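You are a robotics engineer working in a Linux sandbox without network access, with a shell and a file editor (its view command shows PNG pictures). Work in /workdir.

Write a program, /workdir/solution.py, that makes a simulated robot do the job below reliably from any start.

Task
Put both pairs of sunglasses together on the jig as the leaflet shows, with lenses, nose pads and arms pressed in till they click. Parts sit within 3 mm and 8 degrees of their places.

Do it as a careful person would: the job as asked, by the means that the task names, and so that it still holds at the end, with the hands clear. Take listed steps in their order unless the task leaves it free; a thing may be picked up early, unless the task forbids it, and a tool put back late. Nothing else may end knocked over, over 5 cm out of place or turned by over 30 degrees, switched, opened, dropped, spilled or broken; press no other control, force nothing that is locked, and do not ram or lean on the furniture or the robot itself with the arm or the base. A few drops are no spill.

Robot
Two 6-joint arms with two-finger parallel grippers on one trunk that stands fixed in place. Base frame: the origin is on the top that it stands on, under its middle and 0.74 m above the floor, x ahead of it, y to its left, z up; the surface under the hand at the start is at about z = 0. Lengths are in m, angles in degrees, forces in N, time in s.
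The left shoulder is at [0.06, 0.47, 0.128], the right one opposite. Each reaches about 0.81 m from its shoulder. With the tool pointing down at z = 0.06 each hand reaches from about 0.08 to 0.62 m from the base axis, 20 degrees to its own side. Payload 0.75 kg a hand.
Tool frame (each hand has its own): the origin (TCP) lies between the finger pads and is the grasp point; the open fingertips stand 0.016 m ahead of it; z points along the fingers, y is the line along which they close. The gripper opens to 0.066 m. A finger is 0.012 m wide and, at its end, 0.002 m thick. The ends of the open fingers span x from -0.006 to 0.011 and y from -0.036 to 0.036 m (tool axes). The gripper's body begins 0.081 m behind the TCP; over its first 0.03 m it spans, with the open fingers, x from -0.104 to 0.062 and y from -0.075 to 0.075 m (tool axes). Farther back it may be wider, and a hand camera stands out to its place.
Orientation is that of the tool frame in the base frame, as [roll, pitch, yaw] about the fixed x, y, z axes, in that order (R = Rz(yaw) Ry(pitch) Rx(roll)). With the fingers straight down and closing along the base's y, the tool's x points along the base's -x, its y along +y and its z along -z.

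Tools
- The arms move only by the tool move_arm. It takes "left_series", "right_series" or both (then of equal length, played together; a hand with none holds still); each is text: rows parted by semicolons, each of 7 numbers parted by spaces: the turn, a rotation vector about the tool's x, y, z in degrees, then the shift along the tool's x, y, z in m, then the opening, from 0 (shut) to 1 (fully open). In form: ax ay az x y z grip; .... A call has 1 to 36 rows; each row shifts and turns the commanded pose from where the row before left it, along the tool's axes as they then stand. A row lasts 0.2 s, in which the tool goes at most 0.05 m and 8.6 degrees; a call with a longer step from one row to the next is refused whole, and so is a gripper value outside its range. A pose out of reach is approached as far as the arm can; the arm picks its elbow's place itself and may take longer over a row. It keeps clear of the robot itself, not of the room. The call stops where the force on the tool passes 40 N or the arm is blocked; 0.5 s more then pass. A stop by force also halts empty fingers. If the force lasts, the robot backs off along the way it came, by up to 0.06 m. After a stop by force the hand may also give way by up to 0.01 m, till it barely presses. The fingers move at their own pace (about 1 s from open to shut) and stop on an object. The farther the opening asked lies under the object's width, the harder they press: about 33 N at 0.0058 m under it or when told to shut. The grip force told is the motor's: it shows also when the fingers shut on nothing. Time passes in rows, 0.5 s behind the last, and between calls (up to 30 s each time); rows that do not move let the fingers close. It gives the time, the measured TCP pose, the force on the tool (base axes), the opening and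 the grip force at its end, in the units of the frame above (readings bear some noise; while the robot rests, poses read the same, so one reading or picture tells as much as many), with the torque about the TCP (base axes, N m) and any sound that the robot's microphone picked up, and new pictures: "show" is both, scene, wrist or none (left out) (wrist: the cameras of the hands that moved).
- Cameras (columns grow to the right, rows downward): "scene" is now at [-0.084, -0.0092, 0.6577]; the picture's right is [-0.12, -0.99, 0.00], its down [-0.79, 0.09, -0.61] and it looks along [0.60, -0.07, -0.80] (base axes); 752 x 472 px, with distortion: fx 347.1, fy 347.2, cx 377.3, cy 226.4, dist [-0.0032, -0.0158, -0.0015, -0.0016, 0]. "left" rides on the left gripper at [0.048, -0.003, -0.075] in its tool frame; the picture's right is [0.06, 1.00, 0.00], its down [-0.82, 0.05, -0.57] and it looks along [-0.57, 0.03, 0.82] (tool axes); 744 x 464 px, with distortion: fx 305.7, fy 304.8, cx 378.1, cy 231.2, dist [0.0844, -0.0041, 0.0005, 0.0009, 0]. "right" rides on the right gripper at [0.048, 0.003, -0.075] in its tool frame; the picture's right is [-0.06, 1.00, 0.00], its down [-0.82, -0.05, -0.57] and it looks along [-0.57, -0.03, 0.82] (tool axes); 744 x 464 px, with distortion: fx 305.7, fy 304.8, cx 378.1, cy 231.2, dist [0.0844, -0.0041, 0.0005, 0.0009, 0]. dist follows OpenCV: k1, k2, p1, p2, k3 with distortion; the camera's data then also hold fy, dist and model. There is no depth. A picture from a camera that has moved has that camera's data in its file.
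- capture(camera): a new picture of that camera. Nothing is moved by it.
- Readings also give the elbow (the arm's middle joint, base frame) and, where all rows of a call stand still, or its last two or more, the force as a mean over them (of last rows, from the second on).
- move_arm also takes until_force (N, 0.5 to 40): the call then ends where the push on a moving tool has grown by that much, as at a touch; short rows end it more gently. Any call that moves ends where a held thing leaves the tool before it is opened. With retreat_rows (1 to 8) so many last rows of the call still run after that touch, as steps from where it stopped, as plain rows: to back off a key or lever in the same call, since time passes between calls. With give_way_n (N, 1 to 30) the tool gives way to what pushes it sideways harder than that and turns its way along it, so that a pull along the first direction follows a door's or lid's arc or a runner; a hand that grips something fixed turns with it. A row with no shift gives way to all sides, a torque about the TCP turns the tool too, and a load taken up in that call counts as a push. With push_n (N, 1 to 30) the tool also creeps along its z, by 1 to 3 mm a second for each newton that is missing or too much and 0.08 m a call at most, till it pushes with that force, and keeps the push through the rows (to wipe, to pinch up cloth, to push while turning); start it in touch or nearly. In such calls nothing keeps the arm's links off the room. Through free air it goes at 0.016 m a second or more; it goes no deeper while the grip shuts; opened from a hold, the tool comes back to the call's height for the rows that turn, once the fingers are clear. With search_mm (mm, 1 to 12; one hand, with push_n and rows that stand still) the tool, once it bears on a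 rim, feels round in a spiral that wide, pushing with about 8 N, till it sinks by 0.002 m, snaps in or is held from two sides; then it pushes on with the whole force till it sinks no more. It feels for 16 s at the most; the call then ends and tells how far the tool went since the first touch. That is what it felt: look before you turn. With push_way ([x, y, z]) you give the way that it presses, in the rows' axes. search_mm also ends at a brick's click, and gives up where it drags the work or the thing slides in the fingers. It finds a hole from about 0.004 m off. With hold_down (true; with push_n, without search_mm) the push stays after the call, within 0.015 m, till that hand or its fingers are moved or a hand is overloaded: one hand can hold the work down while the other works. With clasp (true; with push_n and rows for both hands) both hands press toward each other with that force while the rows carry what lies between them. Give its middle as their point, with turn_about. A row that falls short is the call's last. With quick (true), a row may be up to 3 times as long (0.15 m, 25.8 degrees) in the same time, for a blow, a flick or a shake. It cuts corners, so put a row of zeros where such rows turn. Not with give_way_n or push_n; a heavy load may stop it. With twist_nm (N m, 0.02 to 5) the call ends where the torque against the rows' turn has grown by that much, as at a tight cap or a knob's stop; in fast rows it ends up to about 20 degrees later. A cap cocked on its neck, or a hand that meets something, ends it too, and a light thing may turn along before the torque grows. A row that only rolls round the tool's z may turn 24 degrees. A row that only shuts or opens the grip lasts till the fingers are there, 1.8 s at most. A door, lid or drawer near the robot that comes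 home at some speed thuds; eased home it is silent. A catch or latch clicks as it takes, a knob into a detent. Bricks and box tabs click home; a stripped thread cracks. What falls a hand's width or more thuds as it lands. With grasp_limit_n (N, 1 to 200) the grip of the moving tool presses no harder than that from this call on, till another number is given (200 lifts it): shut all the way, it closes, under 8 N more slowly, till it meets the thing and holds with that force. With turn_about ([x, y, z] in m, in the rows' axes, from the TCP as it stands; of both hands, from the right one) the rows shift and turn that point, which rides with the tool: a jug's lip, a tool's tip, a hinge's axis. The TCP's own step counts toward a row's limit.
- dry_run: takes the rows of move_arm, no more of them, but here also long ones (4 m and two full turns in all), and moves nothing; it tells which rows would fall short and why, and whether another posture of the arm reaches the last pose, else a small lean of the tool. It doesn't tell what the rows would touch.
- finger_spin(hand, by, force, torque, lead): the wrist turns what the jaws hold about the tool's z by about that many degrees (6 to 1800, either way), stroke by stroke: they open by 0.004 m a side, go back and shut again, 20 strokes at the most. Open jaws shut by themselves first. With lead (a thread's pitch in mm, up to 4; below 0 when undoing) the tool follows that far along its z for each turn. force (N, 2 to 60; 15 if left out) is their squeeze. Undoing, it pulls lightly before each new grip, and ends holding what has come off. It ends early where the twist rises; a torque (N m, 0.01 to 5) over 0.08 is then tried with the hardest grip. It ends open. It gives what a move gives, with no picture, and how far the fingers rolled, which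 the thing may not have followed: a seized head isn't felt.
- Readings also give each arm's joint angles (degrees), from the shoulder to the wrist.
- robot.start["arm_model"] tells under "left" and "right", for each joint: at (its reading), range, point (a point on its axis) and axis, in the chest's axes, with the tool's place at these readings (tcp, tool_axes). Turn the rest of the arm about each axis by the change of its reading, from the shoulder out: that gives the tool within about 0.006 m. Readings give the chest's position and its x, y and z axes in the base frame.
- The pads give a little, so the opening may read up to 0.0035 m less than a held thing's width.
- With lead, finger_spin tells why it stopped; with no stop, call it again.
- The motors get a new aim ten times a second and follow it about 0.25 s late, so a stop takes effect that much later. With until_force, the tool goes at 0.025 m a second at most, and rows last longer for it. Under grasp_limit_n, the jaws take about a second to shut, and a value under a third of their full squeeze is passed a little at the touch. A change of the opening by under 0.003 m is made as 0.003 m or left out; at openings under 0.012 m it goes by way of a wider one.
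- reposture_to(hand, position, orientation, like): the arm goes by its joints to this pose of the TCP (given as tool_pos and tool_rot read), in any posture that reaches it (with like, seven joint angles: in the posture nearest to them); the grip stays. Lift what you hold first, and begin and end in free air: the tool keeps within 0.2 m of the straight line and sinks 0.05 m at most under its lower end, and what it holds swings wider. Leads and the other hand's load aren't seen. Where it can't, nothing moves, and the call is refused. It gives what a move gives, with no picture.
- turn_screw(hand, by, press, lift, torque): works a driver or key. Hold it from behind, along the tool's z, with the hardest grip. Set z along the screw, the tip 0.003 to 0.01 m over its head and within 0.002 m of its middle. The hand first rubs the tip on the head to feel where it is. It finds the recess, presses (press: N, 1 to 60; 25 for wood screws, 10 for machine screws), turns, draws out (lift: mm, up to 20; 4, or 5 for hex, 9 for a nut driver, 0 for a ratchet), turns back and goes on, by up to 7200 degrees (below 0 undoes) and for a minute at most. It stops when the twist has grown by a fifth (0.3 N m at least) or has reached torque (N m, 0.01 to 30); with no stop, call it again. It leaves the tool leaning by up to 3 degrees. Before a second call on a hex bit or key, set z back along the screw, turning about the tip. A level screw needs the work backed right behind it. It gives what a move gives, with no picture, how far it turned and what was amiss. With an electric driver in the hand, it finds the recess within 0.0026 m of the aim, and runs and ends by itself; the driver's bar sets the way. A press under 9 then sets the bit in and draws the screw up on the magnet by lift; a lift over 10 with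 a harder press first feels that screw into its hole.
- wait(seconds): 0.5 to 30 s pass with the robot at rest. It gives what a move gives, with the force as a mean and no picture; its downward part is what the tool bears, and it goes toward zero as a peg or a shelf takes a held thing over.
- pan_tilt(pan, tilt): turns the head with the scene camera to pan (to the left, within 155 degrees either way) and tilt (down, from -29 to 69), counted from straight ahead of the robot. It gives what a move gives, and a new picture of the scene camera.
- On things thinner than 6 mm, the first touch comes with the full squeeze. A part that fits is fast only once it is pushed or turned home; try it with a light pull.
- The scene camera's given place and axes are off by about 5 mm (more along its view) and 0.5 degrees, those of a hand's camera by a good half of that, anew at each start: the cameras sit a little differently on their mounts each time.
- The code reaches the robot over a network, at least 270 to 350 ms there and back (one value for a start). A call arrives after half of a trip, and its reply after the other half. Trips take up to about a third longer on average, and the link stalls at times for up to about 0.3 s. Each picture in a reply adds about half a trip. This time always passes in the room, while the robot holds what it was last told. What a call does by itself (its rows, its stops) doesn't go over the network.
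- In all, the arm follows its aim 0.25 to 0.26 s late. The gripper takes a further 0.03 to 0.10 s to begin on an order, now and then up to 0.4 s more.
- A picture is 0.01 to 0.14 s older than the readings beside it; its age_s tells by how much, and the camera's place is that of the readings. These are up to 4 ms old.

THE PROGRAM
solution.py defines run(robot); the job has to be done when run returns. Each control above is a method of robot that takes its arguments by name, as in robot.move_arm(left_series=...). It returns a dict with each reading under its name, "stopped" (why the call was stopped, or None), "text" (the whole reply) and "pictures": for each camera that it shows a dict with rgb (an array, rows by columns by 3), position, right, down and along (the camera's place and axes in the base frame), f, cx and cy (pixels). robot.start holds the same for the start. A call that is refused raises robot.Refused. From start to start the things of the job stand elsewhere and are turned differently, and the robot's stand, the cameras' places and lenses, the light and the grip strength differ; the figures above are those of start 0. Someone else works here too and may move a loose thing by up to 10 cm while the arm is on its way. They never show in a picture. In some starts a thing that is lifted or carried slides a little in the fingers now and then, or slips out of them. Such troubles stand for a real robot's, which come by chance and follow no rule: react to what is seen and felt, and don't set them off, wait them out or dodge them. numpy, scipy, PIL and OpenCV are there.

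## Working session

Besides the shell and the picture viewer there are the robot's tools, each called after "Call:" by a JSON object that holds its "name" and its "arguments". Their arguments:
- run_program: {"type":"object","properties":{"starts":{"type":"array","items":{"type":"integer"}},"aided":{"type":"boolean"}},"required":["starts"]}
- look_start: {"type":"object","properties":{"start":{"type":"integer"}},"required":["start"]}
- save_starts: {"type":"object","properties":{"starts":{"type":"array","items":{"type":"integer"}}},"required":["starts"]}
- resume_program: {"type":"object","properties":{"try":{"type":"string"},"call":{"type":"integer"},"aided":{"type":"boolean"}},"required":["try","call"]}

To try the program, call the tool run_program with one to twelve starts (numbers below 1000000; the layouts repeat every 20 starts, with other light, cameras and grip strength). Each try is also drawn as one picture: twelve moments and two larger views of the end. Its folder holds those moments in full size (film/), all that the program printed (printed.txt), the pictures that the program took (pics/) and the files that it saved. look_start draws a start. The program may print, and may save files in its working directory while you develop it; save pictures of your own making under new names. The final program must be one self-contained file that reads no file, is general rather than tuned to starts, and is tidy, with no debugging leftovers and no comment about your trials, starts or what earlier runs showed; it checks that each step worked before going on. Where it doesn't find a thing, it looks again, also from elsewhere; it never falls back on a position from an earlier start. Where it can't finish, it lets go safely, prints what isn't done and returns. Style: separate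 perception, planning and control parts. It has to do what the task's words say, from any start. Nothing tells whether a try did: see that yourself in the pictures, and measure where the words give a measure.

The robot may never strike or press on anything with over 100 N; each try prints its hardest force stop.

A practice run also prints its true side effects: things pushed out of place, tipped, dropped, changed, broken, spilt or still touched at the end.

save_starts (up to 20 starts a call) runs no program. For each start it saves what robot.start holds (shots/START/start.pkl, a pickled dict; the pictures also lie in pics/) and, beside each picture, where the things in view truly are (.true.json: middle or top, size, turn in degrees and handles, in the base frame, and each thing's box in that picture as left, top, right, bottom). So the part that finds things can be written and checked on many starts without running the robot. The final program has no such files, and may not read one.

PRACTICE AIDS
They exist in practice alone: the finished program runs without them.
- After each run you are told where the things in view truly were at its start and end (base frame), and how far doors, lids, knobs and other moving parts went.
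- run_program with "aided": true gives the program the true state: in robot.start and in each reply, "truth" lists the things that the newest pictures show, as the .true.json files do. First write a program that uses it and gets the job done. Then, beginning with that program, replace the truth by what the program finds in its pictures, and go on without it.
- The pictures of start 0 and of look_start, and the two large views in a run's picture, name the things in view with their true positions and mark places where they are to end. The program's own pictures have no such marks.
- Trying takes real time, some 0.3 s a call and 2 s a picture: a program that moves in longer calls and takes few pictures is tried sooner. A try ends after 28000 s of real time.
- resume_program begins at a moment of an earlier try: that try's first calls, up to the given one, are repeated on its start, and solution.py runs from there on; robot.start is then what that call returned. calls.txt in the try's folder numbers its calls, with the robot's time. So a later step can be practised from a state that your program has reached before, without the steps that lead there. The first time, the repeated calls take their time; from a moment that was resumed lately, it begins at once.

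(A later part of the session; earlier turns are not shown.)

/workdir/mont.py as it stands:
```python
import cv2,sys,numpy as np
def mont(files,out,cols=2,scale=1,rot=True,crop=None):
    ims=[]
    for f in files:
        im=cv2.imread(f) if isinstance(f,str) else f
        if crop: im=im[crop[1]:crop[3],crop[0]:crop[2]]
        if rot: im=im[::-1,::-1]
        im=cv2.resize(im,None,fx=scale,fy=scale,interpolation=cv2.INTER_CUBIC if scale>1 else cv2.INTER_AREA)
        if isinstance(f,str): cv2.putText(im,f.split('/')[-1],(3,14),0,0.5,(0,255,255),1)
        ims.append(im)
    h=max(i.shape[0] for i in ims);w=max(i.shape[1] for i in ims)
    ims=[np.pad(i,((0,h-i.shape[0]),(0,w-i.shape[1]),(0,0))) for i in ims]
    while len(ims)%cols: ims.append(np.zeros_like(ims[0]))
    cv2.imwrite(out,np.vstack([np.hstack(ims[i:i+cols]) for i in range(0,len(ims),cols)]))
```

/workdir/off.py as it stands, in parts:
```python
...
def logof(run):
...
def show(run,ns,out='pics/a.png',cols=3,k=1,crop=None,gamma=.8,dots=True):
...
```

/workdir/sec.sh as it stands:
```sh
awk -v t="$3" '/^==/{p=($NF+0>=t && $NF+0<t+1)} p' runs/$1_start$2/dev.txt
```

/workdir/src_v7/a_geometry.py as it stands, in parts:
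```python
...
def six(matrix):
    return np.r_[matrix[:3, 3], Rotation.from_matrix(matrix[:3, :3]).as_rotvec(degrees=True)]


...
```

```bash
cd /workdir && python -c "
exec(open('off.py').read())
show('048_start139',[16,17,19,20,23,26,29],'pics/a.png',cols=3,k=1,crop=(100,60,650,464))
L=logof('048_start139')
for e in L:
    if e['n'] in (17,20,23,26,29): print(e['n'],e['name'],six(e['pose']),[(t['name'],t.get('middle'),t.get('turn'),t.get('tilt')) for t in e['truth'] if 'green' in t['name'] or 'tortoiseshell sunglasses front' in t['name'] or 'jig' in t['name']])
"; sh sec.sh 048 139 396 | cut -c1-170 | head -70
```

```text
17 jig [302.88 -57.62   3.27  -0.89  -3.32  -1.17] [('tortoiseshell sunglasses front', None, None, 0), ('green lens', None, None, 0), ('green lens', None, None, 7), ('sunglasses jig', None, None, 0)]
17 loose [297.98  69.83  35.97   5.41  -0.1    1.31] [('tortoiseshell sunglasses front', None, None, 0), ('green lens', None, None, 0), ('green lens', None, None, 7), ('sunglasses jig', None, None, 0)]
20 loose [294.87  69.02  36.45   6.29   1.1   -2.62] [('tortoiseshell sunglasses front', None, None, 0), ('green lens', None, None, 0), ('green lens', None, None, 7), ('sunglasses jig', None, None, 0)]
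23 loose [295.62  67.02  36.19   4.75   1.49   0.11] [('tortoiseshell sunglasses front', None, None, 0), ('green lens', None, None, 0), ('green lens', None, None, 6), ('sunglasses jig', None, None, 0)]
26 loose [296.03  62.81  35.43   1.51   2.36   4.49] [('tortoiseshell sunglasses front', None, None, 0), ('green lens', None, None, 0), ('green lens', None, None, 2), ('sunglasses jig', None, None, 0)]
29 loose [296.88  62.73  34.93   1.07  -0.96   8.16] [('tortoiseshell sunglasses front', None, None, 0), ('green lens', None, None, 0), ('green lens', None, None, 2), ('sunglasses jig', None, None, 0)]
== tortoiseshell lens [ 0.  33.5  2.5] 396.1
   margin 20 [  -1.85    6.89   12.13  136.54 -104.77   14.35]
   30 board  0.92 252 [ 2.37  5.77  2.09  1.22 -0.45  0.86]
   30 part   1.00  80 [ 0.01 -0.05 -0.09 -0.01  0.01  1.68]
   slide [ 0.5  -1.51  2.02] [ 0.26 -0.08  0.21]
   31 board  0.83 199 [-4.42 -2.08  0.49 -0.51  0.35 -0.48]
   31 part   0.96  77 [-0.06 -0.05 -0.06 -0.    0.02  0.09]
   slide [ 1.58  1.27 -1.7 ] [0. 0. 0.]
   settle 2 3s [ 0.13 -0.23] -0.56 [-0.37  0.62  0.8 ] [-0.33 -0.46]
   slide [ 0.8   0.31 -0.82] [-0.29 -0.12 -0.02]
   settle 0 0s [-0.3  -0.68] 0.64 [-0.66  0.5   0.78] [-0.38 -0.44]
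   32 board  0.87 180 [-2.15 -0.66 -0.09 -0.12  0.03 -0.39]
   32 part   0.97  74 [-0.01 -0.08 -0.07 -0.07  0.01 -0.  ]
   settle 8 21s [-0.32 -0.04] 0.18 [ 0.31 -0.11 -0.15] [-0.29 -0.17]
   grip 44.2 [-0.01 -0.68 -0.04 -0.15  0.06 -0.21] [ 0.1   0.06 -0.08 -0.03  0.09 -0.3 ]
   slide [ 0.07 -0.19 -0.41] [-0.08 -0.07  0.1 ]
   33 held   0.94  58 [ 0.3  -0.03 -0.21  0.34 -0.9  -0.  ]
   slide [-0.21  0.27 -1.86] [-0.01 -0.14  0.02]
   -> held 448.7
   SLID 0.6117700339111326 39 0.7144709564886097 45 [ 0.06 -0.07 -0.41  0.34 -0.98 -0.01]
   34 held   0.71  45 [ 0.  0. -0.  0.  0.  0.]
   34 jig    0.68 391 [-1.49 -3.41  4.41 -1.09  1.26 -0.62]
   34 front  0.80 175 [ 0.11  0.26  0.12 -0.06 -0.06 -0.02]
   slide [ 0.23 -0.37  1.72] [0.27 0.24 0.16]
   35 held   0.60  38 [-0.25 -0.03  0.13 -0.32 -1.12 -0.  ]
   35 jig    0.73 403 [-1.53  0.63 -0.34  0.29  0.26 -0.06]
   35 front  0.75 210 [ 0.11  0.06 -0.07  0.02 -0.1   0.02]
   slide [0.52 0.24 0.82] [0.36 0.02 0.49]
   settle 4 15s [-0.47  0.26] 3.92 [0.36 0.32 0.16] [-1.32 -0.32]
   36 jig    0.78 390 [-1.19 -0.45  0.21 -0.08  0.33 -0.14]
   36 front  0.79 240 [ 0.15  0.14  0.01 -0.06 -0.13 -0.04]
   miss [-1.1   0.09] 3.86
   settle 9 17s [-0.67  0.45] 3.37 [0.12 0.52 0.33] [-1.58 -0.48]
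   37 jig    0.80 397 [ 0.16 -0.23 -0.02  0.02 -0.26  0.05]
   37 front  0.77 232 [ 0.08  0.11  0.03 -0.02 -0.09  0.1 ]
   miss [-0.86  0.18] 3.31
   settle 9 17s [-0.26  0.6 ] 3.21 [0.17 0.31 0.53] [-1.48 -0.32]
   38 jig    0.76 386 [-0.11  0.   -0.23  0.06 -0.27  0.03]
   38 front  0.79 240 [-0.06  0.06  0.05 -0.03 -0.07  0.2 ]
   miss [-0.79  0.4 ] 3.33
   settle 9 20s [-0.2   0.72] 3.32 [0.3  0.16 0.59] [-1.44 -0.53]
   39 jig    0.71 369 [-0.23  0.16  0.09 -0.16 -0.21 -0.01]
   39 front  0.80 239 [-0.04  0.23  0.15 -0.01 -0.05  0.15]
   miss [-0.47  1.14] 3.47
   settle 9 17s [-0.43  0.51] 3.67 [ 0.15 -0.13  0.5 ] [-1.48 -0.77]
   40 jig    0.71 371 [ 0.28  0.08  0.12  0.06 -0.05  0.02]
   40 front  0.77 230 [-0.03  0.25  0.11 -0.02 -0.05  0.22]
   miss [-0.38  0.71] 3.48
   settle 9 17s [-0.21  0.28] 3.68 [ 0.19  0.02 -0.15] [-1.4  -0.76]
   slide [ 2.6  -3.36  2.45] [ 0.7   0.48 -0.18]
   -> laid 581.9
   41 jig    0.69 448 [ 1.92  0.42  0.02 -0.02 -0.18  0.23]
   41 front  0.78 247 [-0.01 -0.02  0.01  0.06 -0.06  0.25]
   41 placed 0.79  65 [-1.1   1.18 14.77 12.9  -6.95  3.56]
   -> loose 583.2
   margin 20 [   4.14    4.14   15.2    66.39 -160.28    4.06]
   42 jig    0.63 250 [ 1.86 -0.25  0.54 -0.04  0.04  0.06]
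   42 loose  0.82  76 [ -1.34  -5.31   4.64 -17.09  10.39  -2.08]
tortoiseshell lens: the lens is not where it was
   slide [-0.84 -0.68  5.75] [0.62 0.38 0.1 ]
   43 spot   0.00   0 [ 0.  0.  0.  0. -0.  0.]
   44 spot   0.00   0 [ 0.  0.  0.  0. -0.  0.]
   45 spot   0.00   0 [ 0.  0.  0.  0. -0.  0.]
   46 spot   0.00   0 [ 0.  0.  0.  0. -0.  0.]
   47 spot   0.00   0 [ 0.  0.  0.  0. -0.  0.]
   48 spot   0.00   0 [ 0.  0.  0.  0. -0.  0.]
   49 spot   0.00   0 [ 0.  0.  0.  0. -0.  0.]
   50 spot   0.00   0 [ 0.  0.  0.  0. -0.  0.]
   slide [ 1.23 -0.11 -0.3 ] [0. 0. 0.]
```

View /workdir/pics/a.png

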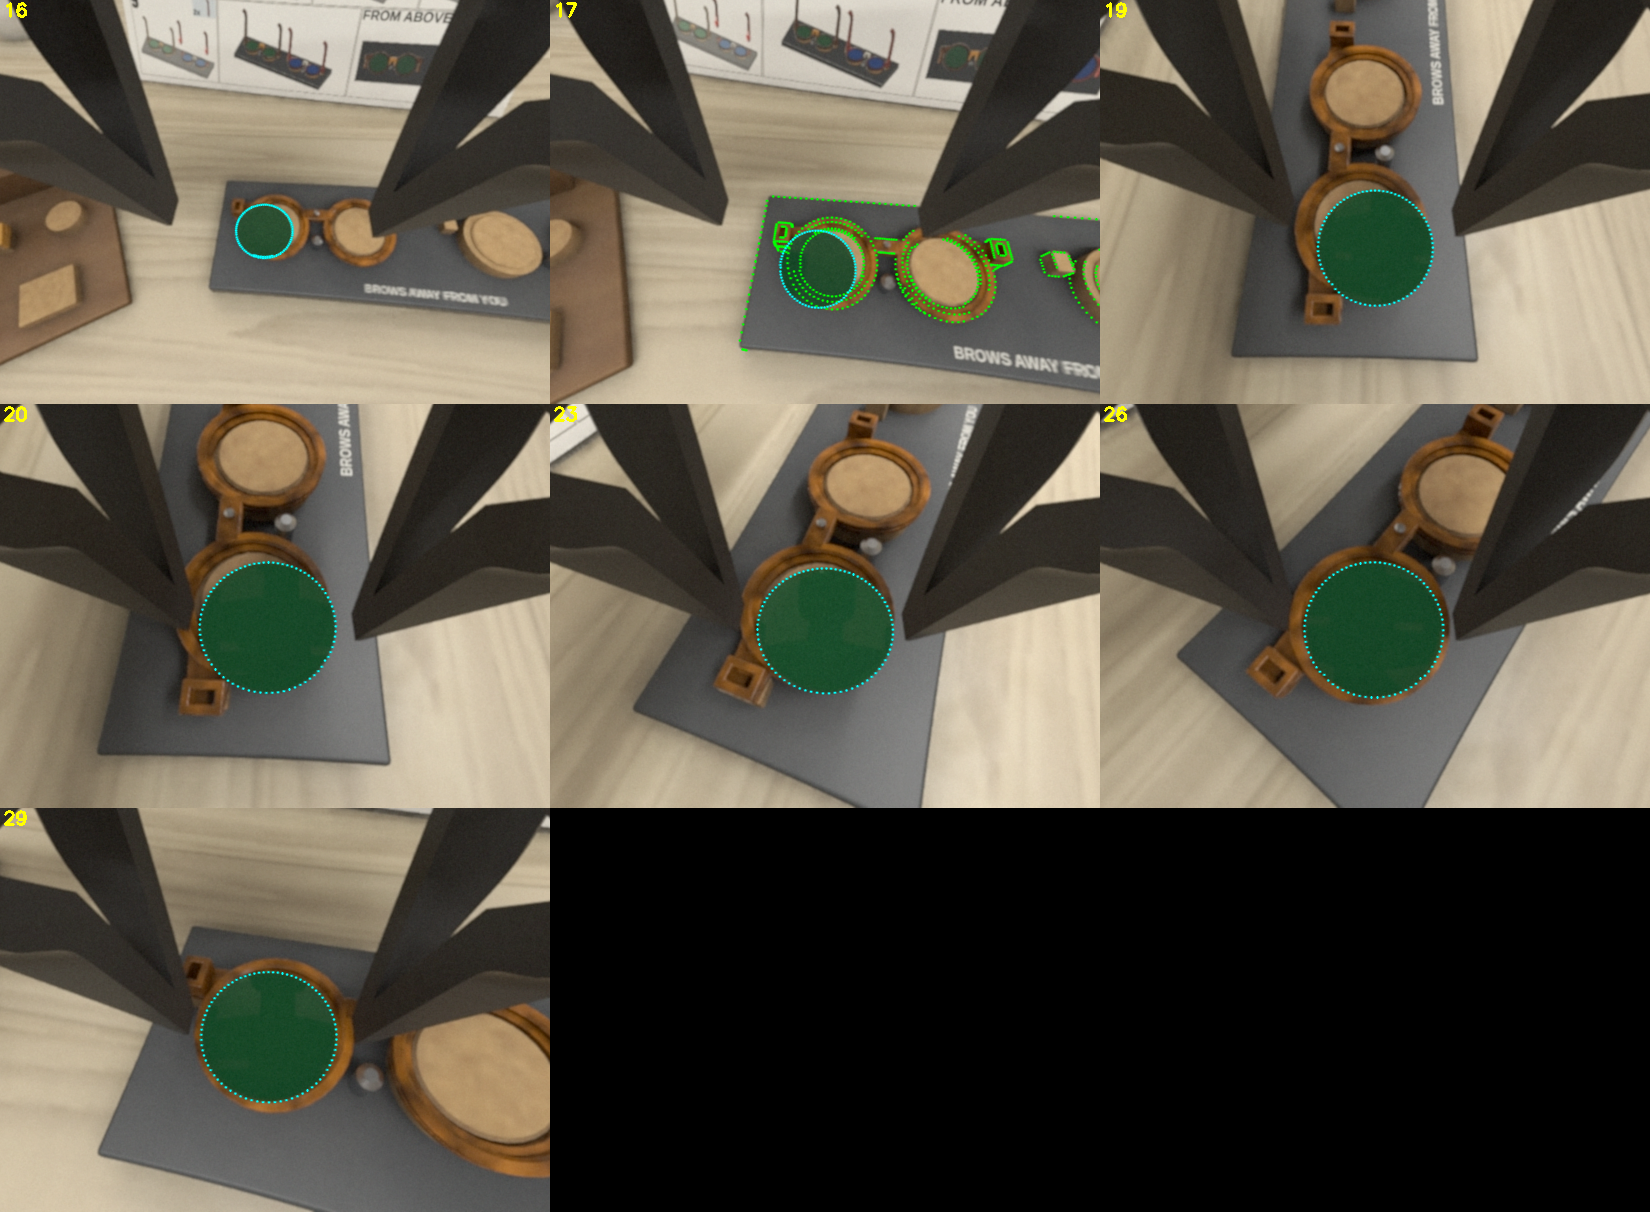

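```bash
cd /workdir && cat src/e_planning.py; sed -n 1,140p src/b_shapes.py
```

```text
# ======================================================================================================
# Planning: the parts and their order, how to hold each, and ways round what stands up
# ======================================================================================================

VIEW = 70.0           # how far back along the fingers the hand first looks at its goal
DECK = 60.0           # all but the arms lies under this height
STEADY = 65.0         # above this height an arm that leans a little is too far off to go by
RACK_LIFT = 50.0      # how far an arm is drawn up out of its rack
RACK_LEAN = -0.9      # how the arms lean in their rack
ROOM = 16.0           # the room that is worth seeking round the hand near a goal that it has seen
BLIND = 28.0          # and the room that it needs till then
LEAST_MERIT = -12.0   # a grasp with less has no room for the fingers


class Kind:
    """A kind of part: its shape, its width between the fingers, and the ways to hold it."""

    def __init__(self, name, shape, width, opening, release, play, grasps, turns=(0,)):
        self.name, self.shape, self.width = name, shape, width
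        self.opening, self.release = opening, release       # how far the fingers open to take it, and to leave it
        self.play = play                    # how far it may move, in its own axes, as it is gripped
        self.grasps, self.turns = grasps, turns


FRONT = Kind("front", front_shape(), 2 * RIM_RADIUS, 65, 62, [2, 2, 1, 2, 1, 2],
             [tips_at(0, -side * RIM_Y, -5, side * yaw, pitch)
              for yaws in ((90, 70, 110, 60), (-55, -46)) for pitch in (-5, 5, 15, 25) for yaw in yaws for side in (-1, 1)])
LENS = Kind("lens", lens_shape(), 2 * LENS_RADIUS, 55, 52.7, [1, 1, 0.5, 2, 2, 0.1],
            [tips_at(0, 0, -2.2, 0, pitch) for pitch in (-7, -12, 0)], turns=range(-120, 121, 15))
PAD = Kind("nose pad", pad_shape(), 2 * PAD_HALF_WIDTH, 36, 24, [1, 0.5, 0.3, 0.5, 2, 0.5],
           [tips_at(0, 0, 4.5, 0, pitch) for pitch in (16, 20, 24)])
ARM = Kind("arm", arm_shape(), 2 * ARM_HALF_WIDTH, 36, 18, [0.25, 0.5, 0.3, 0.4, 1.2, 0.3],
           [tips_at(0, 0, height, 0, pitch) for height, pitch in ((43, 39), (43, 47), (58, 29))])


class Part:
    """One part, with its place on its board and its place on the front."""

    def __init__(self, kind, colour, on_board, on_front):
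        self.kind, self.colour = kind, colour
        self.on_board, self.on_front = np.array(on_board, float), np.array(on_front, float)
        self.state = "on board"             # later "held", "laid" at its place, "loose" elsewhere, "lost" or "mounted"
        self.lies = None                    # its pose when it is loose, or about where it was lost


class Pair:
    """One pair of sunglasses: its parts in the leaflet's order, and its nest on the jig."""

    def __init__(self, colour, lens_colour, pad_colour, nest_side):
        self.name = colour
        self.nest = np.array([0, nest_side * NEST_Y, NEST_Z])
        sides = (-nest_side, nest_side)
        self.parts = [
            Part(FRONT, colour, (-55, 0, 20), (0, 0, 0)),
            *(Part(LENS, lens_colour, (8.1, side * 50, 21.6), (0, side * RIM_Y, LEDGE)) for side in sides),
            Part(PAD, pad_colour, (13.1, 0, 19.9), (PEG_X, 0, BRIDGE_TOP)),
            *(Part(ARM, colour, (65.1, side * 35, 10), (SOCKET_X, side * SOCKET_Y, SOCKET_TOP - TENON)) for side in sides)]

    def those(self, state, but=None):
        return [part for part in self.parts if part.state == state and part is not but]

    def board(self):
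        """The board's shape with what lies on it."""
        shape = board_shape()
        for part in self.those("on board"):
            shape.add(part.kind.shape, part.on_board, STEADY)
        return shape

    def glasses(self):
        """The shape of what is put together so far. A part that is only laid just hides what is under it."""
        shape = Shape()
        for part in self.those("mounted"):
            shape.add(part.kind.shape, part.on_front, STEADY)
        for part in self.those("laid"):
            shape.behind(part.kind.shape, part.on_front)
        return shape


def loaded_jig(pairs):
    shape = jig_shape()
    for pair in pairs:
        shape.add(pair.glasses(), pair.nest)
    return shape


def standing_arms(pair, board, pairs, jig, but=None):
    """Points on the arms that stand in this pair's board or on the jig."""
    places = [board @ shift(*part.on_board) for part in pair.those("on board", but) if part.kind is ARM]
    places += [jig @ shift(*other.nest + part.on_front)
               for other in pairs for part in other.those("mounted", but) if part.kind is ARM]
    return np.vstack([apply(place, ARM.shape.points[::4]) for place in places] + [1e4 * UP])


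def room(tool, boxes, obstacles):
    """How near the hand comes to any of these points."""
    points = apply(inv(tool), obstacles)[:, None]
    return np.linalg.norm(np.maximum(0, np.maximum(boxes[:, ::2] - points, points - boxes[:, 1::2])), axis=2).min()


def standoffs(tool, least, boxes, obstacles):
    """How far back along the fingers the hand may stop for its first look at a goal: the roomiest and nearest first."""
    ways = least + np.arange(0, 121, 20)
    return sorted(ways, key=lambda way: way / 40 - min(room(backed(tool, way), boxes, obstacles), BLIND))


def merit(tool, opening, linkage, obstacles):
    """How well the hand can come to a goal: by the room round it and by the slack in its joints."""
    tools = [backed(tool, way) for way in (0, VIEW / 2, VIEW, 1.7 * VIEW)]
    rooms = [room(tool, hand_boxes(opening), obstacles) for tool in tools]
    slack = min(linkage.slack(tool) for tool in tools[:3:2])
    return min(*rooms, ROOM) - 3 * max(5 - min(rooms), 0) + min(rooms[2] - BLIND, 0) / 4 - 2 * max(14 - slack, 0)


def inward(part):
    """The turn of a lens that has the hand's camera look toward the bridge."""
    return -90 * np.sign(part.on_front[1]) * (part.kind is LENS)


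def plan_turns(part, grasp, target, linkage, obstacles):
    """The turns that a part can be laid down with, the best first: each with its merit. Only a lens has a choice."""
    kind = part.kind
    angles = [angle for angle in kind.turns if kind is not LENS or abs(angle) >= 60]
    merits = [merit(target @ turn(z=angle) @ grasp, kind.release, linkage, obstacles) - abs(angle - inward(part)) / 30
              for angle in angles]
    return [(worth, turn(z=angle)) for worth, angle in sorted(zip(merits, angles), reverse=True)]


def plan_grasps(part, source, target, linkage, round_source, round_target):
    """The ways to take a part, the best first: the merit, the grasp, and the turns where it is taken and laid."""
    kind, plans = part.kind, []
    for rank, grasp in enumerate(kind.grasps):
        if part.state == "loose":           # the fingertips must stay above what it lies on
            grasp = shift(z=max(0.3 - apply(grasp, TIPS)[2], 0)) @ grasp
        laying, laid = plan_turns(part, grasp, target, linkage, round_target)[0]
        for taken in kind.turns:
            tool = source @ turn(z=taken) @ grasp
            taking = merit(tool, kind.opening, linkage, round_source) - abs(taken + inward(part)) / 30 - 30 * abs(tool[2, 1])
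            worth = min(taking, laying) + 0.2 * max(taking, laying) - 5 * rank / len(kind.grasps)
            plans.append((worth, (grasp, turn(z=taken), laid)))
    return sorted(plans, key=lambda plan: -plan[0])


def by_merit(plans):
    """Plans that leave room for the fingers, each with a margin to the robot's own body, the best first."""
    options = itertools.product([plan for plan in plans if plan[0] > LEAST_MERIT][:40], (20, 10, 0))
    return [(plan, margin) for (_, plan), margin in sorted(options, key=lambda option: -option[0][0] - option[1] / 4)]


def pinched(held, kind):
    """A part's pose in the tool frame once the fingers have centred it and turned it square to their pads."""
    if kind in (PAD, ARM):
        held = shift(*TIPS) @ turn(*np.degrees(np.cross(held[:3, 1], [0, np.sign(held[1, 1]), 0]))) @ shift(*-TIPS) @ held
    middle = apply(held, [0, np.sign(apply(inv(held), TIPS)[1]) * RIM_Y * (kind is FRONT), 0])
    return shift(y=-middle[1]) @ held


def plan_ways(start, goal, boxes, linkage, obstacles):
    """Ways that keep clear, the lowest first: back along the fingers, across (round the near side if need be) and in."""
    def raised(tool):
        lowest = apply(tool, boxes[:, [[x, y, z] for x in (0, 1) for y in (2, 3) for z in (4, 5)]])[..., 2].min()
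        tools = {lift: backed(tool, max(DECK + lift - lowest, 0) / -tool[2, 2]) for lift in (0, 30, 70, 110, 150)}
        return [(lift, tool, linkage.slack(tool)) for lift, tool in tools.items()]

    def keeps_clear(corners, care):
        """The room that is needed grows as the hand leaves the place that it has seen."""
        gone = 0.0
        for leg, (a, b) in enumerate(zip(corners, corners[1:])):
            way = gap(a, b)
            length = np.linalg.norm(way[:3]) + 2 * np.linalg.norm(way[3:])
            for share in np.linspace(0, 1, int(length / 12) + 2):
                needed = min(max(first_room + 0.15 * (gone + share * length), 8 * np.sign(leg)), last_room)
                if room(moved(a, share * way), boxes, obstacles) < care * needed - 1.5:
                    return False
            gone += length
        return True

    first_room, last_room = min(room(start, boxes, obstacles) - 4, 8), min(room(goal, boxes, obstacles), BLIND + 4)
    options = sorted(itertools.product(raised(start), raised(goal), (0, 60, 120), (0.5, 0.15, 0.85)),
                     key=lambda way: way[0][0] + way[1][0] + way[2] + 200 * abs(way[3] - 0.5))
    for care in (1.0, 0.7, 0.4):
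        for (_, first, first_slack), (_, last, last_slack), back, turned in options:
            x, y = (first[:2, 3] + last[:2, 3]) / 2
            middle = shift(x - back, y, max(first[2, 3], last[2, 3]))
            middle = middle @ fingers_down(facing(first) + turned * (facing(last) - facing(first)),
                                           -np.degrees(np.arcsin((first[2, 0] + last[2, 0]) / 2)))
            corners = [start, first, middle, last, goal]
            if min(first_slack, last_slack) > 20 * care - 14 and keeps_clear(corners, care) and linkage.slack(middle) > 5:
                if care < 1: say('   way', care)  #dev
                yield [corner for corner, before in zip(corners[1:], corners) if not np.allclose(corner, before)]


# ======================================================================================================
# Shapes: what the things look like. In each frame x points away from the robot, y left and z up.
# ======================================================================================================

HOLLOW = -1.0
COLOURS = {                 # the hue and how far it may differ, the least and the most saturation
    "tortoiseshell": (28, 18, 0.5, 1.0), "green": (130, 45, 0.15, 1.0), "orange": (32, 15, 0.62, 1.0),
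    "coral": (5, 18, 0.4, 1.0), "blue": (220, 35, 0.15, 1.0), "white": (0, 180, 0.0, 0.33)}


class Shape:
    """Points on a thing's edges, and the upright prisms that can hide them."""

    def __init__(self):
        self.points, self.along, self.side_a, self.side_b, self.rounding = (np.zeros((0, 3)) for _ in range(5))
        self.prisms = []

    def edge(self, *values):
        """Adds points, the edge's direction, the normals of its two faces and its radius (below 0: a hollow edge)."""
        for name, value in zip(("points", "along", "side_a", "side_b", "rounding"), values):
            setattr(self, name, np.vstack([getattr(self, name), np.broadcast_to(value, values[0].shape)]))

    def line(self, start, end, side_a, side_b, spacing=2.0, rounding=0.0):
        start, end = np.array(start, float), np.array(end, float)
        count = max(3, int(np.linalg.norm(end - start) / spacing))
        share = (np.arange(count)[:, None] + 1.0) / (count + 1)
        self.edge(start + share * (end - start), unit(end - start), side_a, side_b, rounding)

    def circle(self, x, y, z, radius, facing=1, outer=1, rounding=0.0, count=56):
        out = spokes(count)
        self.edge([x, y, z] + radius * out, np.cross(UP, out), outer * out, facing * UP, rounding)

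    def outline(self, corners, z, facing=1, outer=1, spacing=2.0, rounding=0.0):
        """Level edges between corners that run counterclockwise."""
        for start, end in zip(corners[:-1], corners[1:]):
            out = np.cross(unit(np.r_[np.subtract(end, start), 0]), UP)
            self.line((*start, z), (*end, z), outer * out, facing * UP, spacing, rounding)

    def box(self, x, y, half_x, half_y, low, high, spacing=2.0, rounding=0.0, stands=True):
        corners = rectangle(x, y, half_x, half_y)
        self.outline(corners, high, spacing=spacing, rounding=rounding)
        self.outline(corners, low, 1 if stands else -1, spacing=spacing, rounding=HOLLOW if stands else rounding)
        for cx, cy in corners[:4]:
            self.line((cx, cy, low), (cx, cy, high), [np.sign(cx - x), 0, 0], [0, np.sign(cy - y), 0], spacing, rounding)
        self.block(x, y, half_x, half_y, low, high)

    def block(self, x, y, half_x, half_y, low, high):
        self.prisms.append(("block", np.array([x, y, low]), high - low, half_x, half_y))

    def ring(self, x, y, inner, outer, low, high):
        self.prisms.append(("ring", np.array([x, y, low]), high - low, inner, outer))

    def add(self, other, place=(0, 0, 0), below=np.inf):
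        """Adds another shape, with its edges up to some height."""
        low = other.points[:, 2] < below
        self.edge(other.points[low] + place, other.along[low], other.side_a[low], other.side_b[low], other.rounding[low])
        return self.behind(other, place)

    def behind(self, other, place):
        """Lets another shape hide this one."""
        self.prisms += [(kind, foot + place, *size) for kind, foot, *size in other.prisms]
        return self

    def contour(self, eye):
        """Where the edges seem to lie from this place, which on a rounded one depends on the line of sight."""
        sight, both = unit(eye - self.points), self.side_a + self.side_b
        grazing = unit(np.cross(self.along, sight))
        grazing *= np.sign((grazing * both).sum(1))[:, None]
        in_full_view = np.minimum((sight * self.side_a).sum(1), (sight * self.side_b).sum(1)) > 0
        return self.points + np.maximum(self.rounding, 0) * (np.where(in_full_view[:, None], unit(both), grazing) - both)

    def seen_from(self, eye):
        """Which edge points show clearly from this place."""
        sight = unit(eye - self.points)
        a, b = (sight * self.side_a).sum(1), (sight * self.side_b).sum(1)
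        less, more = np.minimum(a, b), np.maximum(a, b)
        seen = np.where(self.rounding[:, 0] < 0, less > 0.15, (more > 0.01) & ((less <= 0.01) | (less > 0.3)))
        rise = np.where(np.abs(sight[:, 2]) < 1e-3, 1e-3, sight[:, 2])
        for kind, foot, height, u, v in self.prisms:
            levels = foot[2] + np.linspace(0.1, height - 0.1, int(np.clip(height / 1.5, 3, 12)))
            reach = (levels[:, None] - self.points[:, 2]) / rise
            x = self.points[:, 0] + reach * sight[:, 0] - foot[0]
            y = self.points[:, 1] + reach * sight[:, 1] - foot[1]
            if kind == "ring":
                inside = (x * x + y * y < (v - 0.2) ** 2) & (np.hypot(x, y) > u + 0.2)
            else:
                inside = (np.abs(x) < u - 0.2) & (np.abs(y) < v - 0.2)
            seen &= ~(inside & (reach > 0.3)).any(0)
        return seen

    def tops(self):
        """Points that show the thing's colour from above."""
        return np.vstack([foot + height * UP + (kind == "ring") * (u + v) / 2 * spokes(12)
                          for kind, foot, height, u, v in self.prisms])

    def hulls(self):
        """Corner points of convex bodies that together cover the thing."""
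        round_about, bodies = spokes(24), []
        for kind, foot, height, u, v in self.prisms:
            if kind == "block":
                bases = [np.c_[rectangle(0, 0, u, v), np.zeros(5)]]
            elif u < 0:
                bases = [v * round_about]
            else:
                bases = [np.vstack([r * round_about[[k - 2, k - 1, k]] for r in (u, v)]) for k in range(0, 24, 2)]
            bodies += [foot + np.vstack([base, base + height * UP]) for base in bases]
        return bodies

    def surface(self):
        """Points all over the thing."""
        points = [self.points[::2]]
        for kind, foot, height, u, v in self.prisms:
            grid = itertools.product(*(np.linspace(-half, half, int(abs(half) / 2) + 2) for half in (u, v)), [0])
            points.append(foot + height * UP + (v * spokes(24) if kind == "ring" else list(grid)))
        return np.vstack(points)


def spokes(count):
    """Level directions all round."""
    angle = (np.arange(count) + 0.5) * 2 * np.pi / count
    return np.c_[np.cos(angle), np.sin(angle), 0 * angle]


def rectangle(x, y, half_x, half_y):
    return [(x + i * half_x, y + j * half_y) for i, j in ((-1, -1), (1, -1), (1, 1), (-1, 1), (-1, -1))]


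RIM_Y, RIM_RADIUS, RIM_HEIGHT, LEDGE = 33.5, 27.52, 5.4, 2.5
SOCKET_X, SOCKET_Y, SOCKET_TOP = 13.05, 65.55, 10.55
PEG_X, BRIDGE_TOP = 11.0, 4.9
LENS_RADIUS, LENS_HEIGHT = 22.87, 3.0
PAD_HALF_WIDTH, PAD_HEIGHT = 8.55, 9.7
ARM_HALF_WIDTH, TENON = 2.5, 7.0
FRONT_ENDS = [(RIM_RADIUS, 0, 0), (-RIM_RADIUS, 0, 0), (0, RIM_Y + RIM_RADIUS, 0), (0, -RIM_Y - RIM_RADIUS, 0)]
NEST_Y, NEST_Z, RACK_TOP = 85.0, 30.0, 43.5


def socket_shape():
    """The origin is where the tip of an arm's tenon is to be."""
    shape = Shape()
```

```bash
cd /workdir && sh sec.sh 048 128 488 | cut -c1-150 | head -150; for d in runs/0[34]*; do [ -f $d/dev.txt ] && awk -v d=$d '/^==/{p=$2" "$3} /^!!.*held thing/{print d,p,$2}' $d/dev.txt; done
```

```text
== tortoiseshell arm [ 13.05 -65.55   3.55] 488.2
   margin 20 [ -8.61   0.    56.5    0.   133.     0.  ]
   45 board  0.95 232 [ 0.33  0.78 -0.97  0.88 -0.07  0.06]
   45 part   0.91 129 [-0.11  0.01  0.14  0.12  0.24  0.04]
   slide [ 1.18  1.99 -2.14] [ 0.04 -0.01 -0.21]
   46 board  0.86 198 [-0.09  1.34 -0.55  0.14 -0.1   0.18]
   46 part   0.95 123 [ 0.31 -0.03 -0.03  0.04  0.29  0.06]
   slide [ 0.12 -0.97  1.71] [ 0.11 -0.04 -0.03]
   settle 0 0s [0.04 0.77] 1.71 [0.17 0.01 0.06] [-0.35  0.37]
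   slide [ 0.77 -2.04  0.58] [-0.   0.   0.1]
   settle 3 5s [-0.11  0.05] 1.18 [0.55 0.29 0.28] [-0.24  0.3 ]
   47 board  0.83 170 [-0.1   0.92  0.57 -0.1  -0.01 -0.4 ]
   47 part   0.84  91 [ 0.44  0.08 -0.    0.22  0.5  -0.01]
   settle 2 7s [-0.11 -0.22] -0.49 [-0.22 -0.    0.45] [-0.09  0.28]
   grip 4.2 [ 0.18  0.23  0.41  0.34 -0.13  0.37] [-0.06  0.11  0.21 -0.07  0.   -0.07]
   slide [ 0.41 -0.5  -0.37] [-0.09 -0.19  0.14]
   slide [ 1.87 -1.01 -1.48] [ 0.1   0.32 -0.32]
   48 held   0.84 126 [-1.88  0.12  0.47  0.04  2.85 -0.02]
   48 rack   0.44  56 [  4.16 -10.91  50.56  -1.72   1.83  -2.53]
   -> held 526.3
   49 held   0.97 145 [-0.34 -0.04  0.32 -0.04  0.85 -0.02]
   49 jig    0.65 581 [ 1.54 -2.15 -1.75  0.99  0.12 -0.07]
   49 front  0.68 396 [-0.05 -0.12  0.09 -0.06 -0.05  0.07]
   slide [ 1.71  0.72 -0.12] [ 0.12  0.11 -0.04]
   50 held   0.97 144 [-0.3  -0.04  0.27 -0.06  0.73 -0.  ]
   50 jig    0.73 404 [-0.66  1.27  1.17 -0.27  0.73 -0.31]
   50 front  0.76 326 [-0.11 -0.07  0.09 -0.05  0.06 -0.01]
   slide [ 0.29 -0.82  2.14] [ 0.13  0.19 -0.04]
   51 held   0.95 142 [-0.63 -0.04  0.3  -0.06  0.99 -0.01]
   51 jig    0.87 251 [-0.86  0.3   0.77 -0.29 -0.14 -0.41]
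   51 front  0.86 203 [ 0.03  0.02 -0.01  0.1   0.03 -0.01]
   slide [ 0.06  0.49 -7.63] [-0.62 -0.52  0.18]
   settle 4 15s [-0.58 -0.09] -2.09 [-0.49 -0.32  0.33] [-0.78  0.84]
   SLID 0.8141133278324291 121 0.9048097255768061 132 [ 3.43  0.2  -1.35  0.22 -4.38 -0.01]
   52 held   0.90 132 [ 0.  0. -0. -0. -0.  0.]
   52 jig    0.64 278 [3.   0.46 0.07 0.02 0.31 2.03]
   52 front  0.75 244 [-0.06 -0.01  0.01  0.02  0.02 -0.15]
   52 socket 0.75  36 [-0.26  0.09 -0.17 -0.   -0.   -0.  ]
   miss [-2.64  0.81] -3.18
   settle 9 27s [-0.06  1.02] 2.01 [ 0.07  0.32 -0.39] [-1.13  0.84]
   53 held   0.97 144 [-2.38 -0.22  1.18 -0.25  2.96  0.  ]
   53 jig    0.66 300 [-0.03  0.37 -1.43  1.28 -0.19  0.05]
   53 front  0.74 255 [ 0.07  0.01 -0.14 -0.34  0.06  0.1 ]
   53 socket 0.70  39 [ 0.02  0.29  0.03 -0.   -0.    0.  ]
   miss [2.87 0.92] 3.73
   settle 9 28s [0.29 0.3 ] -0.13 [0.15 0.02 0.3 ] [-0.9   0.67]
   54 held   0.95 141 [-1.23 -0.18  0.34 -0.21  2.08 -0.03]
   54 jig    0.66 278 [-1.26  0.69  1.2  -0.88  0.8  -0.42]
   54 front  0.75 250 [ 0.06  0.02 -0.04 -0.06 -0.08  0.27]
   54 socket 0.70  37 [-0.11  0.32 -0.07  0.   -0.   -0.  ]
   miss [-1.44  1.64] -1.29
   settle 6 18s [-0.18 -0.1 ] 0.42 [ 0.11 -0.34 -0.64] [-1.    1.26]
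   55 held   0.99 146 [-2.43 -0.23  1.2  -0.25  3.01 -0.  ]
   55 jig    0.73 334 [-1.42  0.37  0.14 -0.38 -1.31 -1.35]
   55 front  0.71 246 [ 0.32  0.28 -0.24  0.1   0.16  0.1 ]
   55 socket 0.81  45 [-0.17  0.25 -0.05  0.   -0.    0.  ]
   miss [-0.78  0.41] 1.23
   settle 9 17s [ 0.29 -0.1 ] -1.24 [ 0.25  0.16 -0.  ] [-0.69  0.31]
   56 held   0.97 144 [-2.11 -0.34  1.08 -0.38  2.63 -0.02]
   56 jig    0.65 282 [-0.8   0.35  0.2   1.23 -0.28  0.84]
   56 front  0.75 256 [ 0.02  0.04 -0.05  0.16 -0.18  0.74]
   56 socket 0.72  35 [-0.24  0.15 -0.08 -0.   -0.    0.  ]
   miss [-1.07 -0.58] -2.08
   settle 5 19s [-0.12 -0.19] 1.13 [-0.58  0.35  0.34] [-0.67  0.3 ]
   sink [6.03 3.24 3.14 3.15]
   off [0.36 0.87 6.42]
   push 3 [0.47 0.72 6.43] [-0.52  1.74  1.72]
   push 5 [0.46 0.79 6.41] [-0.83  3.79  2.92]
   57 held   0.97 142 [-0.35 -0.22 -0.06 -0.22  0.26 -0.03]
   57 jig    0.68 318 [ 2.29  0.09 -0.83  0.6   0.97  1.37]
   57 front  0.77 267 [ 0.08  0.06 -0.08  0.16 -0.07  0.4 ]
   57 socket 0.45  22 [-0.27  0.09 -0.09  0.   -0.    0.  ]
   off seen [-0.11  1.14  6.19]
   settle 4 12s [-0.17  1.28] 2.59 [0.36 0.05 0.05] [-1.27  0.95]
   58 held   0.99 146 [-2.34 -0.22  1.15 -0.25  2.96  0.01]
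   58 jig    0.57 256 [ 2.86  0.8  -1.6   0.76  0.15  1.15]
   58 front  0.59 190 [-0.05 -0.06  0.03 -0.15 -0.11  0.01]
   58 socket 0.66  32 [-0.09 -0.11 -0.01  0.   -0.    0.  ]
   felt 1.67
   miss [2.29 1.58] 4.25
   settle 9 21s [ 0.27 -0.05] -3.70 [-0.32 -0.19  0.37] [-0.84  0.96]
   59 held   0.97 143 [ 0.11 -0.19 -0.1  -0.19 -0.1   0.05]
   59 jig    0.63 284 [ 1.76 -0.58  0.26 -1.14 -2.14 -0.58]
   59 front  0.78 276 [ 0.01 -0.05  0.01 -0.06 -0.01  0.08]
   59 socket 0.65  28 [-0.28  0.21 -0.12  0.   -0.   -0.  ]
   felt -0.54
   miss [-1.77  0.12] -4.56
   settle 9 21s [ 0.36 -1.61] -0.87 [-0.56 -0.03 -0.09] [-0.8   1.03]
   60 held   0.92 133 [ 0.35 -0.49 -0.11 -0.58 -0.33  0.01]
   60 jig    0.59 292 [-2.75  0.22  5.01 -2.91  0.89 -2.07]
   60 front  0.69 260 [-0.06 -0.07  0.05 -0.02  0.01  0.  ]
   60 socket 0.72  34 [-0.47  0.07 -0.18  0.   -0.   -0.  ]
   felt -3.71
   miss [2.48 0.57] -0.99
   settle 9 24s [-0.21 -0.37] -0.62 [-0.05 -0.2  -0.12] [-0.57  0.61]
   61 held   0.97 144 [-2.35 -0.22  1.17 -0.25  2.95 -0.02]
   61 jig    0.63 275 [-3.67  1.61  1.45  1.5   1.34  1.06]
   61 front  0.75 251 [-0.05 -0.02  0.02  0.03  0.02 -0.08]
   61 socket 0.69  36 [-0.13  0.34 -0.07 -0.   -0.   -0.  ]
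   felt -2.33
   miss [2.75 0.31] 1.56
   settle 9 25s [0.09 0.3 ] 1.84 [-0.62  0.18  0.37] [-0.97  0.72]
   SLID 0.888877730610731 130 0.9872061786619911 146 [-2.57 -0.23  1.29 -0.25  3.27  0.01]
   62 held   0.99 146 [-0.  0. -0. -0. -0. -0.]
   62 jig    0.67 264 [-3.99  0.02  2.09  0.05  0.03 -1.32]
   62 front  0.78 245 [0.01 0.   0.   0.01 0.   0.05]
   62 socket 0.76  43 [-0.1   0.28 -0.05  0.   -0.   -0.  ]
   felt -2.17
   miss [-0.02 -0.06] 1.75
   sink [6.65 5.64 5.44 5.35]
   off [ 0.27 -0.05  8.66]
   push 3 [ 0.27 -0.1   8.46] [-1.04  4.97  1.46]
   push 5 [-0.6  -0.24  7.4 ] [-0.67  4.01  2.03]
   63 held   0.99 146 [ 0.07 -0.12  0.02 -0.16 -0.04 -0.01]
   63 jig    0.41 185 [-4.75  0.56  2.69  1.33  4.3  -1.54]
   63 jig    0.41 185 [-4.75  0.56  2.69  1.33  4.3  -1.54]
tortoiseshell arm: the jig is not where it was
   slide [ 0.72 -0.65 -1.08] [-0.13  0.1  -0.15]
  jig 0.67 [356.95 -94.6   -2.44   0.01   0.1    1.1 ]
  board 0.98 [389.26 247.49   0.52   0.22   0.19  38.13]
   64 held   0.84 127 [ 0.72 -0.04 -0.31 -0.02  0.02  0.07]
   64 jig    0.54 331 [-12.6  -10.16   5.32  -1.29  -1.18  -1.98]
   64 jig    0.69 262 [-12.59 -10.26   5.25  -1.13  -1.06  -1.97]
   65 held   0.87 128 [-1.72  0.05  0.93  0.02  1.35 -0.05]
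   65 board  0.97 107 [-6.18 -6.44  0.39 -0.75 -0.54 -2.06]
   66 held   0.97 144 [-0.04 -0.    0.12 -0.01  0.06  0.  ]
   66 jig    0.43 418 [ 8.74  7.17 -4.91  2.31  3.32 -0.53]
   66 jig    0.43 418 [ 8.74  7.17 -4.91  2.31  3.32 -0.53]
tortoiseshell arm: the jig is not where it was
   slide [ 0.42  0.53 -9.59] [-0.87  0.1  -0.19]
  jig 0.64 [356.81 -94.58  -2.34   0.03  -0.07   1.16]
  board 0.99 [390.6  247.96  -1.08   0.24  -0.03  38.21]
   SLID 0.7469573227205967 112 0.8904875848553797 132 [-0.76 -0.04  0.66 -0.02  0.21  0.06]
   67 held   0.89 132 [ 0. -0.  0.  0.  0.  0.]
   67 jig    0.54 307 [-12.55 -10.38   5.34  -1.31  -1.14  -2.02]
   67 jig    0.71 253 [-12.57 -10.51   5.28  -1.13  -0.92  -2.06]
   68 held   0.95 140 [-1.34  0.09  0.47  0.05  1.39 -0.06]
   68 board  0.97 108 [-7.28 -6.05  1.98 -0.67 -0.32 -2.13]
   69 held   0.96 143 [ 0.72  0.02 -0.51  0.01 -0.24 -0.01]
   69 jig    0.43 380 [-1.81  2.13 -0.57  1.87 -1.38 -1.41]
   69 jig    0.43 380 [-1.81  2.13 -0.57  1.87 -1.38 -1.41]
tortoiseshell arm: the jig is not where it was
   slide [ 0.5  -2.14 -7.8 ] [-0.75  0.01  0.06]
  jig 0.66 [357.01 -94.61  -2.49  -0.     0.18   1.08]
  board 0.99 [389.24 247.47   0.54   0.19   0.19  38.13]
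   70 held   0.95 140 [-0.11 -0.01  0.08 -0.01  0.12  0.03]
   70 jig    0.57 337 [-12.82 -10.14   5.42  -1.45  -1.16  -2.02]
   71 held   0.93 136 [-1.29  0.1   0.5   0.05  1.26 -0.06]
   71 board  0.97 113 [-6.05 -6.67  0.33 -0.38 -0.66 -1.98]
   72 held   0.97 145 [ 0.53  0.05 -0.39  0.03 -0.05 -0.01]
runs/037_start109 coral arm 2553.1
runs/040_start102 coral front 855.8
runs/040_start104 coral front 788.5
runs/040_start108 tortoiseshell front 66.3
runs/040_start109 coral arm 1031.3
runs/044_start108 coral lens 1053.8
runs/047_start113 coral lens 861.5
runs/048_start139 tortoiseshell lens 154.8
runs/048_start139 coral front 1092.9
```

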